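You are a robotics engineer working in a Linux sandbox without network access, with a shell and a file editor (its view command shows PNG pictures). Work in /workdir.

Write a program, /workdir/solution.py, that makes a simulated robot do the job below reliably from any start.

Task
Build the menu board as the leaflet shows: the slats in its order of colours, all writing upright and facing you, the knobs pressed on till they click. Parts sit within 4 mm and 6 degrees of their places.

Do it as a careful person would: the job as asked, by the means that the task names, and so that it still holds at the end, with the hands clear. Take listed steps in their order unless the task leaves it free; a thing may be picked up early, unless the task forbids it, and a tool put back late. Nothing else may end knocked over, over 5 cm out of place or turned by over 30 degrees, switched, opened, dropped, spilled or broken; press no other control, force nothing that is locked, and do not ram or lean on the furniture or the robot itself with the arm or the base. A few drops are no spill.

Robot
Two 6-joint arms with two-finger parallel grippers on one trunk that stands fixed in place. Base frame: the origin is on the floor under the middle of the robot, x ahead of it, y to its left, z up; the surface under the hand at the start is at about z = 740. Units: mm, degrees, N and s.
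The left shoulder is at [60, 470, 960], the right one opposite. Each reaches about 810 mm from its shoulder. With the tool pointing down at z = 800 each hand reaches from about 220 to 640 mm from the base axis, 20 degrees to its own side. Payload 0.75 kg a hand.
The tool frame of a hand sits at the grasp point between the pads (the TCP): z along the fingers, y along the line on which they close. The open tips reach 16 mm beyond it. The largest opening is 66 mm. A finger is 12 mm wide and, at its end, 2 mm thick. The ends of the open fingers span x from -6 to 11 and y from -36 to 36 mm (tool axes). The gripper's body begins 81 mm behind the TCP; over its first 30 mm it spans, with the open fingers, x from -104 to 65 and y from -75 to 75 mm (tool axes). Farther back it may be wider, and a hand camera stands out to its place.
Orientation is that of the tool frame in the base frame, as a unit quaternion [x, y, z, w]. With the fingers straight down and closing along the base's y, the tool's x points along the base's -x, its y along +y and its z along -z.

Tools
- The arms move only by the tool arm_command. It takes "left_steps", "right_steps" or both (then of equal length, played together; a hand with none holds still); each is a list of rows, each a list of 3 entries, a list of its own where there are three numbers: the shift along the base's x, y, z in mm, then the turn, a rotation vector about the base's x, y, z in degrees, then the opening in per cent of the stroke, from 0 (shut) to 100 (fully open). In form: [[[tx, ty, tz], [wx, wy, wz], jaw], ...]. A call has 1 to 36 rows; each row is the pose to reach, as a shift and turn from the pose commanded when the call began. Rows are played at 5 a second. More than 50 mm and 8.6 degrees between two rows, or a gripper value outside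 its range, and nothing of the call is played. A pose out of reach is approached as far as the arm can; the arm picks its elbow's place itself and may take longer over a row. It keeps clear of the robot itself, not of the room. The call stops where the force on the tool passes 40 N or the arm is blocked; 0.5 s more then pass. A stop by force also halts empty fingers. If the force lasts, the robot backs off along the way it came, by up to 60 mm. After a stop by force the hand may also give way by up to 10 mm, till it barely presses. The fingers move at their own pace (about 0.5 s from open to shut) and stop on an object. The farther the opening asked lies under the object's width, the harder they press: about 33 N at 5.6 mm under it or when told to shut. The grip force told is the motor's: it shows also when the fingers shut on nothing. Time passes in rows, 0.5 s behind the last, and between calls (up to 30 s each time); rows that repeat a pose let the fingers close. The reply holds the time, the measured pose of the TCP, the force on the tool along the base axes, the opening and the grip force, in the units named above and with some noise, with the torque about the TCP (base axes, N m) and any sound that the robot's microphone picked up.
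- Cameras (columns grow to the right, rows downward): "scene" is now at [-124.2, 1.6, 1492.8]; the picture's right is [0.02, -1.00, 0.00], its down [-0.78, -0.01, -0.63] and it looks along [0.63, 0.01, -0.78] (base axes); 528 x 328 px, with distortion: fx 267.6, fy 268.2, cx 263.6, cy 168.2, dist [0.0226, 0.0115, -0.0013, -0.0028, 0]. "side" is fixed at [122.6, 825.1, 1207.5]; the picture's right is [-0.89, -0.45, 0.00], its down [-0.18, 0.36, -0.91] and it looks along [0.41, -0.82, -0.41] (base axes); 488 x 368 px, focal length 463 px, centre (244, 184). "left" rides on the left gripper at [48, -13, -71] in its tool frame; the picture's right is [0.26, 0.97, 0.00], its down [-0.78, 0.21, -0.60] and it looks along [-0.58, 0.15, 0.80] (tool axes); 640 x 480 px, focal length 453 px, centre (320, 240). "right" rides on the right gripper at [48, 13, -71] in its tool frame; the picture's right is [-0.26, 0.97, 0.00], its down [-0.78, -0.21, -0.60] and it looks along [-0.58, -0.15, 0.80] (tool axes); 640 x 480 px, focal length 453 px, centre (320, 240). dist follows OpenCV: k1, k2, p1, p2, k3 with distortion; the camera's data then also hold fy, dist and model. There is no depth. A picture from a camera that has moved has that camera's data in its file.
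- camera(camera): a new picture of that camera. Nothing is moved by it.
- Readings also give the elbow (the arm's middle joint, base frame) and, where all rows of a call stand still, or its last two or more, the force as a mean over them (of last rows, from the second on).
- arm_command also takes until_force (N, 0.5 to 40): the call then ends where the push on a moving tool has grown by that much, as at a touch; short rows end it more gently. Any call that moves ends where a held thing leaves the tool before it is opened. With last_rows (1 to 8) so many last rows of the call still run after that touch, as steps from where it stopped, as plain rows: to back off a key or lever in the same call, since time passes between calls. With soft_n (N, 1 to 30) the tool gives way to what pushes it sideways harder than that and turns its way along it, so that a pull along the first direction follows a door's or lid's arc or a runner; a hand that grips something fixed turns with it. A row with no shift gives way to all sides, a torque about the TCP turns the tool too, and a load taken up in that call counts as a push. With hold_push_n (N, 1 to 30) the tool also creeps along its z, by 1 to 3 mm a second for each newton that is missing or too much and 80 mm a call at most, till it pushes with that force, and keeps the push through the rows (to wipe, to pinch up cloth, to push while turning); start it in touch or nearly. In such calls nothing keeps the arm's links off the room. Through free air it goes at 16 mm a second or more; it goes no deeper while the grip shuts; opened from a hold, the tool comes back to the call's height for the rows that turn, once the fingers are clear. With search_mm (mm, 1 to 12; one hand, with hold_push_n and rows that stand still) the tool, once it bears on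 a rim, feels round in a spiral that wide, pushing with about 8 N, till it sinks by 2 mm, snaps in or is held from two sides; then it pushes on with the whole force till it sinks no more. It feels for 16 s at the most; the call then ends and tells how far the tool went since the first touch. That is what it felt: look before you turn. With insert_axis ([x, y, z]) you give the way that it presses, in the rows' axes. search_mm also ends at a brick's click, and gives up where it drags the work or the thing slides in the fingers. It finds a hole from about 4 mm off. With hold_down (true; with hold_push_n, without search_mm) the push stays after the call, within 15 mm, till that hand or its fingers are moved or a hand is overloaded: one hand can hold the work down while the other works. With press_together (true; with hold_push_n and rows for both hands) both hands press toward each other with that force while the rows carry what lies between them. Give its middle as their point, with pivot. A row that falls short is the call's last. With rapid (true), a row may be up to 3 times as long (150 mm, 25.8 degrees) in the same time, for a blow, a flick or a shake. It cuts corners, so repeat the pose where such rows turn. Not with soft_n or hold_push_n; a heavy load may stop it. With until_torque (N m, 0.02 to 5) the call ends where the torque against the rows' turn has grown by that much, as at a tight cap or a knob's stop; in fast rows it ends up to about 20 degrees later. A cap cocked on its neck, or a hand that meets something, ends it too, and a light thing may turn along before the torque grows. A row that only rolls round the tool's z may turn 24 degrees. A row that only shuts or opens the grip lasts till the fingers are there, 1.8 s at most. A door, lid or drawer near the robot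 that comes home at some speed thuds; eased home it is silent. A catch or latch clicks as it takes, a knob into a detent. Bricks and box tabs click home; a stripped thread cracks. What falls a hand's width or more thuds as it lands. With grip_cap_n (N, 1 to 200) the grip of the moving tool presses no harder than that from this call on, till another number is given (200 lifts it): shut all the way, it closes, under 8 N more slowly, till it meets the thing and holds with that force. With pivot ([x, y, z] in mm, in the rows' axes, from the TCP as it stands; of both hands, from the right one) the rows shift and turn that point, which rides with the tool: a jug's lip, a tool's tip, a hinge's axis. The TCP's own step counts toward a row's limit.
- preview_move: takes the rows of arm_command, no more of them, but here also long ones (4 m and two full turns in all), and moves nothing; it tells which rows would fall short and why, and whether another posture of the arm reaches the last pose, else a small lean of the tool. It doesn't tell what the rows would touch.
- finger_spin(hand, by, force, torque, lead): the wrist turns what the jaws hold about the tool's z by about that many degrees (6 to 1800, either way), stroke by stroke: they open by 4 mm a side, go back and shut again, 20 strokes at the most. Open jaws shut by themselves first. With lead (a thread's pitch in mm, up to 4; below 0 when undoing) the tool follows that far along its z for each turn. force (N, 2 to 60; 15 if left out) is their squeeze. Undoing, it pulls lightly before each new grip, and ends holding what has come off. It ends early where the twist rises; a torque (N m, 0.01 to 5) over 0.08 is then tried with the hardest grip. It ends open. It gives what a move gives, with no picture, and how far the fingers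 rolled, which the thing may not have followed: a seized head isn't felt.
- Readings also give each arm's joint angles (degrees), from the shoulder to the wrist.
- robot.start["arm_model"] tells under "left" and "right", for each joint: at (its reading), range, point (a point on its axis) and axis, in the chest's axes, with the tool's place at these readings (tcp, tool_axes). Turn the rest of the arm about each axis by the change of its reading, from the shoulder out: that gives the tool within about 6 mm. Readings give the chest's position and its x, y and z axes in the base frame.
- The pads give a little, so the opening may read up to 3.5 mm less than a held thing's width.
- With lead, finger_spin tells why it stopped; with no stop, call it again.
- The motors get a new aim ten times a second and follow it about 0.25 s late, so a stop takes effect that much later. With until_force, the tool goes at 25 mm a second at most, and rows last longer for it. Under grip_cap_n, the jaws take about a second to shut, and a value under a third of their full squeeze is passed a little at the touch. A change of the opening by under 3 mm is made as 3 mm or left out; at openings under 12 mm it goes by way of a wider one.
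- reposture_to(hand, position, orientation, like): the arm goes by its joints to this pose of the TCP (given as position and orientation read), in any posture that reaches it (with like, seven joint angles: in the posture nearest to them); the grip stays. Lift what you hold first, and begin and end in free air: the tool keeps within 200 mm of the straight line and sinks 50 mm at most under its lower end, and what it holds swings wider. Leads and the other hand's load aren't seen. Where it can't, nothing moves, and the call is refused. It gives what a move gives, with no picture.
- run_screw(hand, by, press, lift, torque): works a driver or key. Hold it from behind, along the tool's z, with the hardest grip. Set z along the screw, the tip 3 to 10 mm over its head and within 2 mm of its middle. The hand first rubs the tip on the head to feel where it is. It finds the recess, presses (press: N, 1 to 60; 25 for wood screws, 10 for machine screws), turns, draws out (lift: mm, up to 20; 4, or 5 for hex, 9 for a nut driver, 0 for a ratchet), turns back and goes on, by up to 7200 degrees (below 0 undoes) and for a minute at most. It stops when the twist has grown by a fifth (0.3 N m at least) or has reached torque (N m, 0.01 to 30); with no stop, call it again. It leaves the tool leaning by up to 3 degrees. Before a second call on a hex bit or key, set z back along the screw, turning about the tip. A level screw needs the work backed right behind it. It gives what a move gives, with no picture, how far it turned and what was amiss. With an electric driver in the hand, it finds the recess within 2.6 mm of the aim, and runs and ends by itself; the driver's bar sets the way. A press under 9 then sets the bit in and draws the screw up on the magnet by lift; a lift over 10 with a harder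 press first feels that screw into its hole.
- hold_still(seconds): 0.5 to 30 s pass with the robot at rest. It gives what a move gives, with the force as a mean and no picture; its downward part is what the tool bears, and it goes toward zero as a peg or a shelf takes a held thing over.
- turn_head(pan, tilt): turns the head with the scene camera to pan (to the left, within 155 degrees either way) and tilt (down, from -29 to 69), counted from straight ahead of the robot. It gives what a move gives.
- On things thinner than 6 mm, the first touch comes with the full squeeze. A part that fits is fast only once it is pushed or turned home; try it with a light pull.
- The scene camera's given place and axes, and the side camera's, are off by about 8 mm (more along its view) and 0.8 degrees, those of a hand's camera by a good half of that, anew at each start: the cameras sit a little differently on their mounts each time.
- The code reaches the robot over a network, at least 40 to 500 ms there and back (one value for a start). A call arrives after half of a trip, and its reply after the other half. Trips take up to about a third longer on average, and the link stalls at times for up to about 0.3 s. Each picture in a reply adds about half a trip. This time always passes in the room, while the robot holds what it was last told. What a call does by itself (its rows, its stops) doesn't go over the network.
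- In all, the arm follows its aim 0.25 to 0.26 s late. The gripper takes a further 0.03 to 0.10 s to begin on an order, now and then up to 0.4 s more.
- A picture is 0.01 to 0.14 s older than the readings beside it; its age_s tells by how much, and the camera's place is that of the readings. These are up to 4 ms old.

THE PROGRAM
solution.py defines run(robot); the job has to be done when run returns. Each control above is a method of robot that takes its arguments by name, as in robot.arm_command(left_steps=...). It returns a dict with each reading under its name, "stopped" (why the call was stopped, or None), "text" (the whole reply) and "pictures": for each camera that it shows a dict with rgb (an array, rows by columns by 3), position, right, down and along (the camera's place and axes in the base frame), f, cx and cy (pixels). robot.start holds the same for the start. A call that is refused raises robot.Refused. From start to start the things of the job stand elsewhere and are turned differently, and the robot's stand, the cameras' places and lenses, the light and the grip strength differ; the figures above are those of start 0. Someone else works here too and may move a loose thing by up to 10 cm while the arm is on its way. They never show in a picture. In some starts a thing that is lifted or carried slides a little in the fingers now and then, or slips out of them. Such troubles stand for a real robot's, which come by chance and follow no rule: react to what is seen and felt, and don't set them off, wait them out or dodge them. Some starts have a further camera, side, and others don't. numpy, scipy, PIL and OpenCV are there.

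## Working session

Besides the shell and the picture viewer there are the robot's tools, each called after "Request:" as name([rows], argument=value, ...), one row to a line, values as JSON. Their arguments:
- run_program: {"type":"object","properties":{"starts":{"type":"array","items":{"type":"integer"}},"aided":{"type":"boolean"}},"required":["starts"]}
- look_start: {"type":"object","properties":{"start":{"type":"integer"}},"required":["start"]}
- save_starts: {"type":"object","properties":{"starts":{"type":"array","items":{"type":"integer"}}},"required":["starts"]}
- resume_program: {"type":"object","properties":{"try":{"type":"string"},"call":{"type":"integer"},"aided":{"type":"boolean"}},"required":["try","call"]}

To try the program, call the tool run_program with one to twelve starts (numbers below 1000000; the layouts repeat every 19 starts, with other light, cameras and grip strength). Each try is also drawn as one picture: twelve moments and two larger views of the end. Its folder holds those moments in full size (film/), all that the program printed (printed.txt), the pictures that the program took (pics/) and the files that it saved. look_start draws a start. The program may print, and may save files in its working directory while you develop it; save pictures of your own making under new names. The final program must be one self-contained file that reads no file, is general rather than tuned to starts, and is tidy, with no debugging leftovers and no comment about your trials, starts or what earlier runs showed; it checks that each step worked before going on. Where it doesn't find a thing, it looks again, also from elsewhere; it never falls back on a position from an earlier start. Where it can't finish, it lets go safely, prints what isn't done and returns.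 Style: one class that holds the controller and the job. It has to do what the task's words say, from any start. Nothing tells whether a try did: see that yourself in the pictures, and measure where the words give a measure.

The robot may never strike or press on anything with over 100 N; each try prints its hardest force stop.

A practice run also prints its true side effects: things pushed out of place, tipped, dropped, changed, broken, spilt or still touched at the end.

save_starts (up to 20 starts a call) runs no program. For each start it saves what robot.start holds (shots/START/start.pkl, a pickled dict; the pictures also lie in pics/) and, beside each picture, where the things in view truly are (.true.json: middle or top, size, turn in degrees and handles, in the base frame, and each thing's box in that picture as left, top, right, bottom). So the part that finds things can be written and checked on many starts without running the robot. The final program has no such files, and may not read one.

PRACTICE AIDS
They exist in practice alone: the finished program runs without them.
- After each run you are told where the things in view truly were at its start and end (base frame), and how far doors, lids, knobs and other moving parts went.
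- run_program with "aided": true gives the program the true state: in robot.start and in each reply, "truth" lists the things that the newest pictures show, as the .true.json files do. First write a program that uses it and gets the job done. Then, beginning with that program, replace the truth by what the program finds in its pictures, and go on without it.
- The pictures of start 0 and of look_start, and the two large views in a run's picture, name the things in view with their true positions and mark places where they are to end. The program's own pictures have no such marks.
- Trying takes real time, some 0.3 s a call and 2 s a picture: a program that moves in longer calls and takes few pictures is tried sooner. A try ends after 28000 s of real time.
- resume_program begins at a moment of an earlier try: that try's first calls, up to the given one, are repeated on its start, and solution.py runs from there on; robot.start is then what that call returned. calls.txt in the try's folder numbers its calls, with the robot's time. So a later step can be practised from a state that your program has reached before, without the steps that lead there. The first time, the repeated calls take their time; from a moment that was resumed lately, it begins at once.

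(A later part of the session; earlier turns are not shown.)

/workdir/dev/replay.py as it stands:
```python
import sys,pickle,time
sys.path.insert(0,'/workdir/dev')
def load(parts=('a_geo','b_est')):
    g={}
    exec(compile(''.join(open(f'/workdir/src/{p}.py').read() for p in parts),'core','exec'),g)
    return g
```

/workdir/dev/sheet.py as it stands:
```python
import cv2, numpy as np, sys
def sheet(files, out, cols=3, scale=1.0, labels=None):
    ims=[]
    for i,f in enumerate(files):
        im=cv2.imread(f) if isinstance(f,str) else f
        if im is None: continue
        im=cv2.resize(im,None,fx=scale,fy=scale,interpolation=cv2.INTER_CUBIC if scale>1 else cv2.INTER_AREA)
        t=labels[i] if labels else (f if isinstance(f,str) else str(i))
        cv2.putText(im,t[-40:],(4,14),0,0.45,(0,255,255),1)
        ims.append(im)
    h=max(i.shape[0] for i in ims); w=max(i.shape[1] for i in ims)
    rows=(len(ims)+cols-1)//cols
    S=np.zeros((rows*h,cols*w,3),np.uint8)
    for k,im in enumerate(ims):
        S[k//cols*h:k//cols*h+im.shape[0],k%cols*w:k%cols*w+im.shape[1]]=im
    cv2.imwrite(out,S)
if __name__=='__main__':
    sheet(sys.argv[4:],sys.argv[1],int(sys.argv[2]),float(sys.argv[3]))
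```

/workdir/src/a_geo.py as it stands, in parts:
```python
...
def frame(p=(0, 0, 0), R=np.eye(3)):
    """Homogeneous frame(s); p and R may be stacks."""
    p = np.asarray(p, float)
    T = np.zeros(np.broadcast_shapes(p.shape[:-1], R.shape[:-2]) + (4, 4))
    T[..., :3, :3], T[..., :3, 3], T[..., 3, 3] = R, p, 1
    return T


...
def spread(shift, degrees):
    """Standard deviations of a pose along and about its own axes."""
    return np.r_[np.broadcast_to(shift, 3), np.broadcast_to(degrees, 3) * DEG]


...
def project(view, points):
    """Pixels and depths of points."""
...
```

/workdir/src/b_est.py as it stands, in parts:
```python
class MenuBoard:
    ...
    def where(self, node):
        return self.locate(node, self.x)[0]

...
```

View /workdir/dev/a.png

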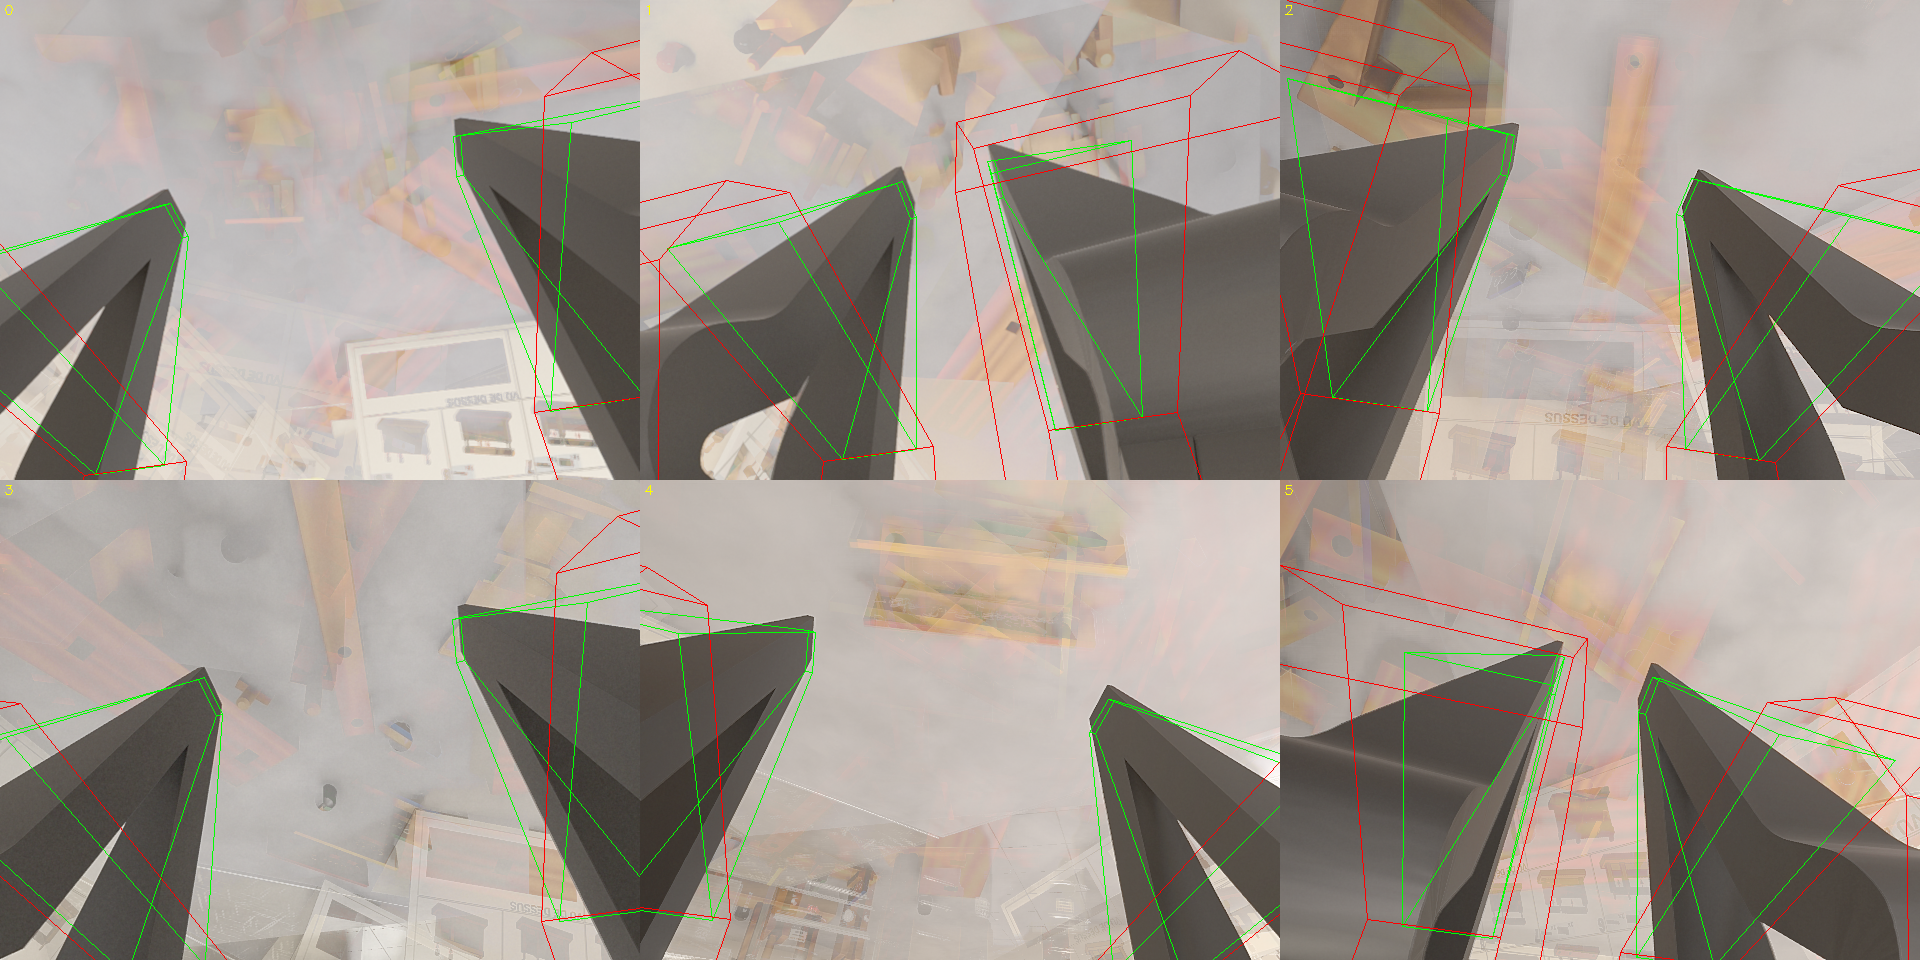

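```bash
cd /workdir/dev; export OMP_NUM_THREADS=1; cat > t12.py <<'E'
from replay import *
G=load();globals().update(G)
from scipy.optimize import least_squares
from sheet import sheet
np.set_printoptions(precision=2,suppress=True,linewidth=200)
V,M=pickle.load(open('fing.pkl','rb'))
for v in V:
    g=cv2.resize(v.rgb.mean(2),None,fx=2,fy=2,interpolation=cv2.INTER_LINEAR)
    bg=cv2.dilate(g,np.ones((13,13)));fg=cv2.erode(g,np.ones((13,13)))
    m=(np.where(bg>1.8*fg,g<(bg+fg)/2,g<0.45*np.percentile(g,70))).astype(np.uint8)
    c=np.vstack([c[:,0] for c in cv2.findContours(m,cv2.RETR_EXTERNAL,cv2.CHAIN_APPROX_NONE)[0] if cv2.contourArea(c)>40000])
    c=(c+0.5)/2-0.5;c=c[(c>3).all(1)&(c<(636,476)).all(1)];v.c=c[::14]
names='tip x0 x1 y0 thick b0 b1 inner outer ob1 cx cz r cy0 cy1'.split()
p0=np.array([17,-2,8,0.5,1.5,-30,25,6,22,25,22,-42,10,6,25.])
def bodies(p,gap):
    tip,x0,x1,y0,th,b0,b1,inn,out,ob1,cx,cz,r,cy0,cy1=p
    w=np.array([(x,y,tip) for x in(x0,x1) for y in(y0,y0+th)]+[(b0,inn,-40),(b0,out,-40),(b1,inn,-40),(ob1,out,-40)])
    a=np.arange(24)*np.pi/12
    c=np.array([(cx+r*np.cos(t),y,cz+r*np.sin(t)) for t in a for y in(cy0,cy1+8)])
    return [(P+(0,gap/2,0))*(1,s,1) for s in(-1,1) for P in(w,c)]
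def res(p,split=False):
    out=[]
    for v in V:
        T,e,C=M[v.m];e=e+p[len(p0)+6*v.m:][:6]*spread(1,1);v.T=T@frame(e[:3],rot(e[3:]))
        d=[]
        for P in bodies(p[:len(p0)],v.gap):
            eq=ConvexHull(project(v,P)[0]).equations;d.append((v.c@eq[:,:2].T+eq[:,2]).max(1))
        v.d=np.min(d,0)+0.25;out.append(np.arctan(v.d/sc)*sc*0.25)
    for k,(T,e,C) in enumerate(M): out.append(np.linalg.solve(np.linalg.cholesky(C*1.5+np.diag(spread(0.2,0.1)**2)),p[len(p0)+6*k:][:6]*spread(1,1)))
    out.append((p[:len(p0)]-p0)/10)
    return np.concatenate(out)
p=np.r_[p0,np.zeros(36)]
for sc in (15,5,2,1):
    p=least_squares(res,p,max_nfev=12,diff_step=None).x;print(dict(zip(names,p.round(2).tolist())))
print(p[len(p0):].reshape(6,6));res(p);print(np.percentile(np.abs(np.concatenate([v.d for v in V])),[50,70,80]))
ims=[]
for v in V[::3][:6]:
    im=(255*(v.rgb[:,:,::-1]/255)**0.55).astype(np.uint8).copy()
    for k,P in enumerate(bodies(p[:len(p0)],v.gap)):
        px=project(v,P)[0];cv2.polylines(im,[np.int32(px[ConvexHull(px).vertices]*16)],True,(0,0,255) if k%2 else (0,255,0),1,cv2.LINE_AA,4)
    ims.append(im)
sheet(ims,'a.png',3,1)
E
time python3 t12.py
```

```text
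{'tip': 14.81, 'x0': 1.31, 'x1': 7.38, 'y0': 0.44, 'thick': 2.82, 'b0': -25.35, 'b1': 23.72, 'inner': 7.71, 'outer': 14.88, 'ob1': 23.5, 'cx': 23.71, 'cz': -54.36, 'r': 5.5, 'cy0': 4.18, 'cy1': 25.0}
{'tip': 15.56, 'x0': -1.73, 'x1': 7.23, 'y0': 0.56, 'thick': 3.21, 'b0': -22.71, 'b1': 25.0, 'inner': 6.36, 'outer': 14.21, 'ob1': 23.37, 'cx': 23.45, 'cz': -53.29, 'r': 5.72, 'cy0': 4.63, 'cy1': 25.0}
{'tip': 16.11, 'x0': -1.64, 'x1': 7.93, 'y0': 0.23, 'thick': 2.8, 'b0': -20.91, 'b1': 25.0, 'inner': 5.46, 'outer': 14.15, 'ob1': 23.78, 'cx': 22.89, 'cz': -51.09, 'r': 5.91, 'cy0': 5.57, 'cy1': 25.0}
{'tip': 17.06, 'x0': -1.55, 'x1': 8.14, 'y0': 0.15, 'thick': 2.58, 'b0': -21.05, 'b1': 25.0, 'inner': 5.46, 'outer': 13.9, 'ob1': 24.19, 'cx': 22.46, 'cz': -49.5, 'r': 6.03, 'cy0': 6.26, 'cy1': 25.0}
[[ 0.28  1.24 -0.77 -0.01 -0.28  0.35]
 [-0.6  -0.1  -0.2   0.03  0.05 -0.13]
 [-0.4  -0.24  0.65 -0.04 -0.21  0.15]
 [ 0.22  1.33 -1.63  0.05  0.33 -0.3 ]
 [-0.41 -0.34  1.74 -0.11 -0.15  0.12]
 [ 0.08  1.04 -2.16  0.09  0.52 -0.57]]
[ 7.94 21.44 34.04]
real	0m32.522s
user	0m31.853s
sys	0m0.484s
```

View /workdir/dev/a.png

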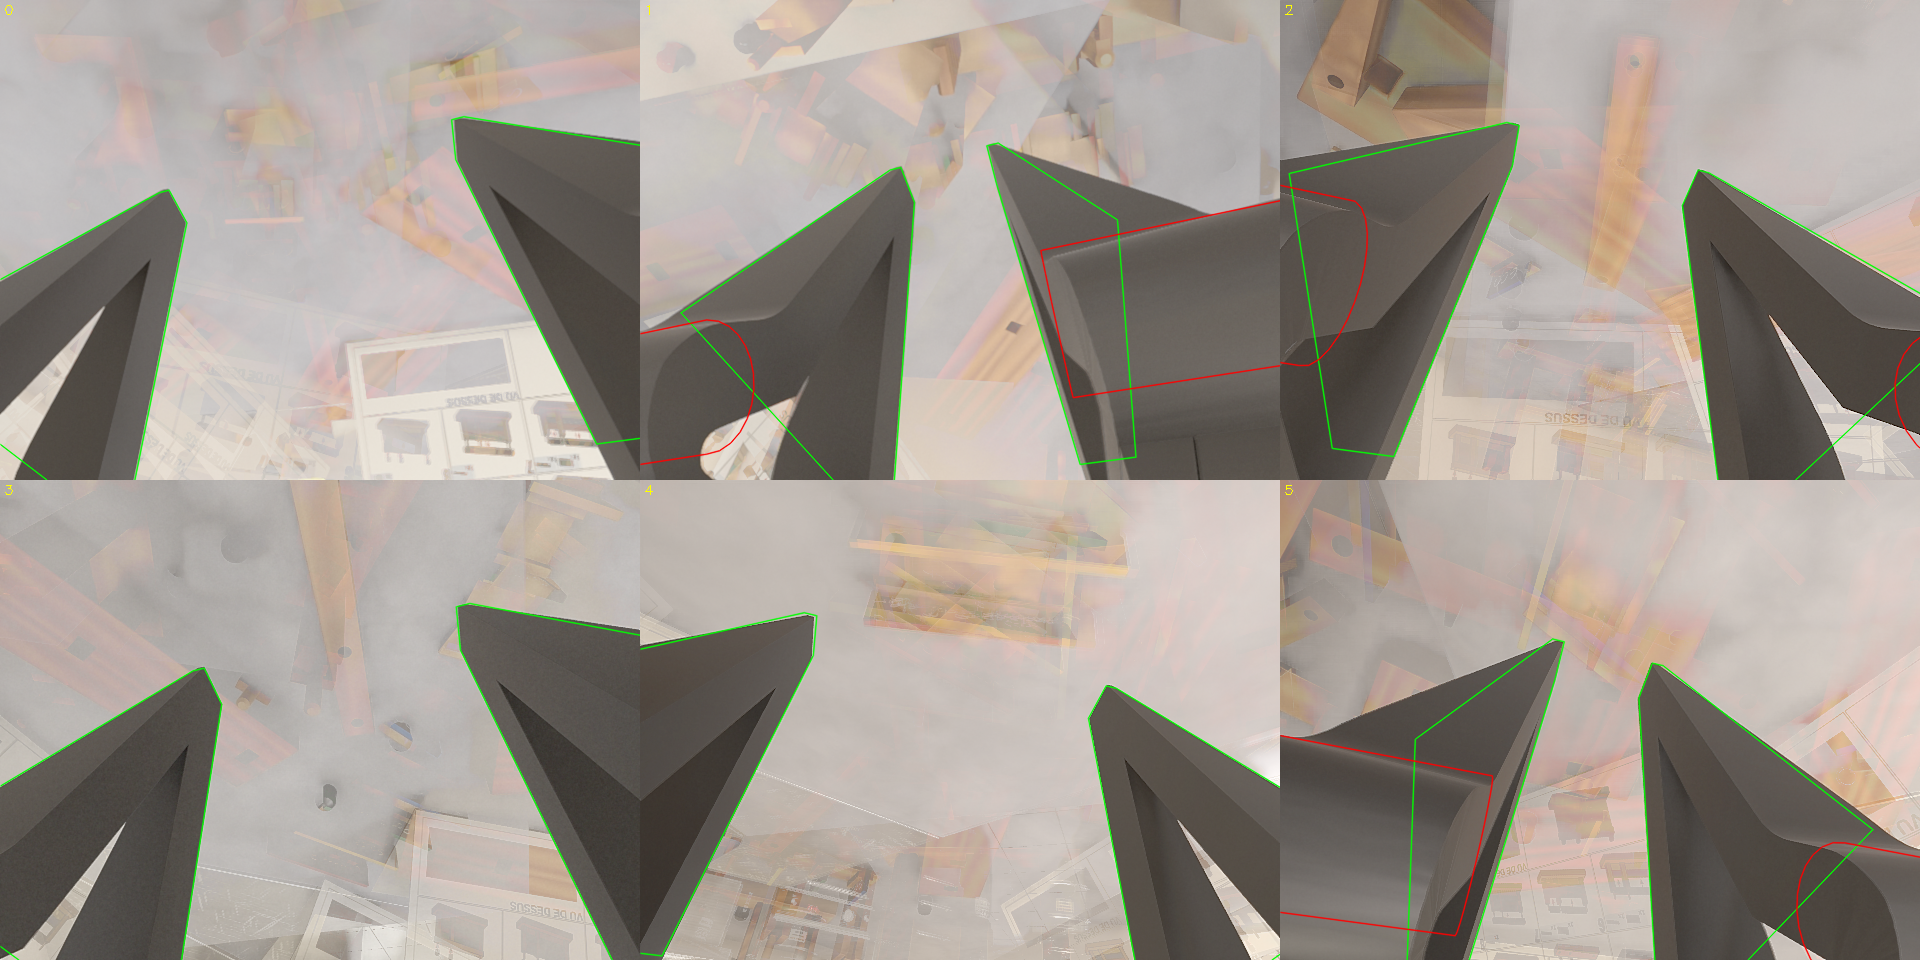

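```bash
cd /workdir/dev; export OMP_NUM_THREADS=1; sed -i 's/^p0=.*/p0=np.array([16.5,-1.6,8,0.2,1.5,-21,25,5.5,22,20,22.5,-49,6,6,35.])/; s/for sc in (15,5,2,1)/for sc in (4,3,2,1,1)/; s/max_nfev=12/max_nfev=25/' t12.py; python3 - <<'E'
s=open('t12.py').read()
s=s.replace("np.arctan(v.d/sc)*sc*0.25","np.sign(v.d)*np.sqrt(np.log1p((v.d/sc)**2))*sc*0.25*v.use")
s=s.replace("v.c=c[::14]","v.c=c[::14];v.use=1.")
s=s.replace("    p=least_squares(","    res(p)\n    for v in V: v.use=(v.d>-(25 if sc>3 else 8))&(v.c[:,1]<400)\n    p=least_squares(")
s=s.replace("np.concatenate([v.d for v in V])","np.concatenate([v.d[v.use] for v in V])")
open('t12.py','w').write(s)
E
time python3 t12.py
```

```text
{'tip': 16.93, 'x0': -1.85, 'x1': 7.96, 'y0': 0.46, 'thick': 1.62, 'b0': -23.27, 'b1': 24.02, 'inner': 6.59, 'outer': 25.44, 'ob1': 19.99, 'cx': 16.26, 'cz': -50.9, 'r': 11.43, 'cy0': 19.24, 'cy1': 35.0}
{'tip': 17.32, 'x0': -1.69, 'x1': 8.27, 'y0': 0.24, 'thick': 1.74, 'b0': -22.79, 'b1': 24.46, 'inner': 6.16, 'outer': 26.32, 'ob1': 20.08, 'cx': 20.46, 'cz': -46.68, 'r': 6.14, 'cy0': 16.54, 'cy1': 35.0}
{'tip': 17.49, 'x0': -1.51, 'x1': 8.46, 'y0': 0.13, 'thick': 1.73, 'b0': -22.41, 'b1': 24.67, 'inner': 5.97, 'outer': 26.76, 'ob1': 20.11, 'cx': 19.76, 'cz': -46.63, 'r': 6.99, 'cy0': 15.63, 'cy1': 35.0}
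{'tip': 17.48, 'x0': -1.4, 'x1': 8.59, 'y0': 0.06, 'thick': 1.7, 'b0': -21.91, 'b1': 24.83, 'inner': 5.75, 'outer': 26.91, 'ob1': 20.15, 'cx': 19.73, 'cz': -46.36, 'r': 7.01, 'cy0': 15.73, 'cy1': 35.0}
{'tip': 17.48, 'x0': -1.4, 'x1': 8.59, 'y0': 0.06, 'thick': 1.7, 'b0': -21.88, 'b1': 24.84, 'inner': 5.74, 'outer': 26.91, 'ob1': 20.16, 'cx': 19.73, 'cz': -46.36, 'r': 7.01, 'cy0': 15.73, 'cy1': 35.0}
[[-0.25  0.64  0.06 -0.02 -0.03 -0.01]
 [-0.38 -0.7   0.55 -0.   -0.05  0.01]
 [-0.8  -0.72  1.36 -0.02 -0.02 -0.11]
 [ 0.95  0.42 -0.61  0.01  0.    0.15]
 [-0.68 -0.27  1.9  -0.05  0.   -0.09]
 [ 0.56  0.3  -1.2   0.01  0.28 -0.26]]
[0.31 0.49 0.67]
real	0m46.596s
user	0m45.608s
sys	0m0.577s
```

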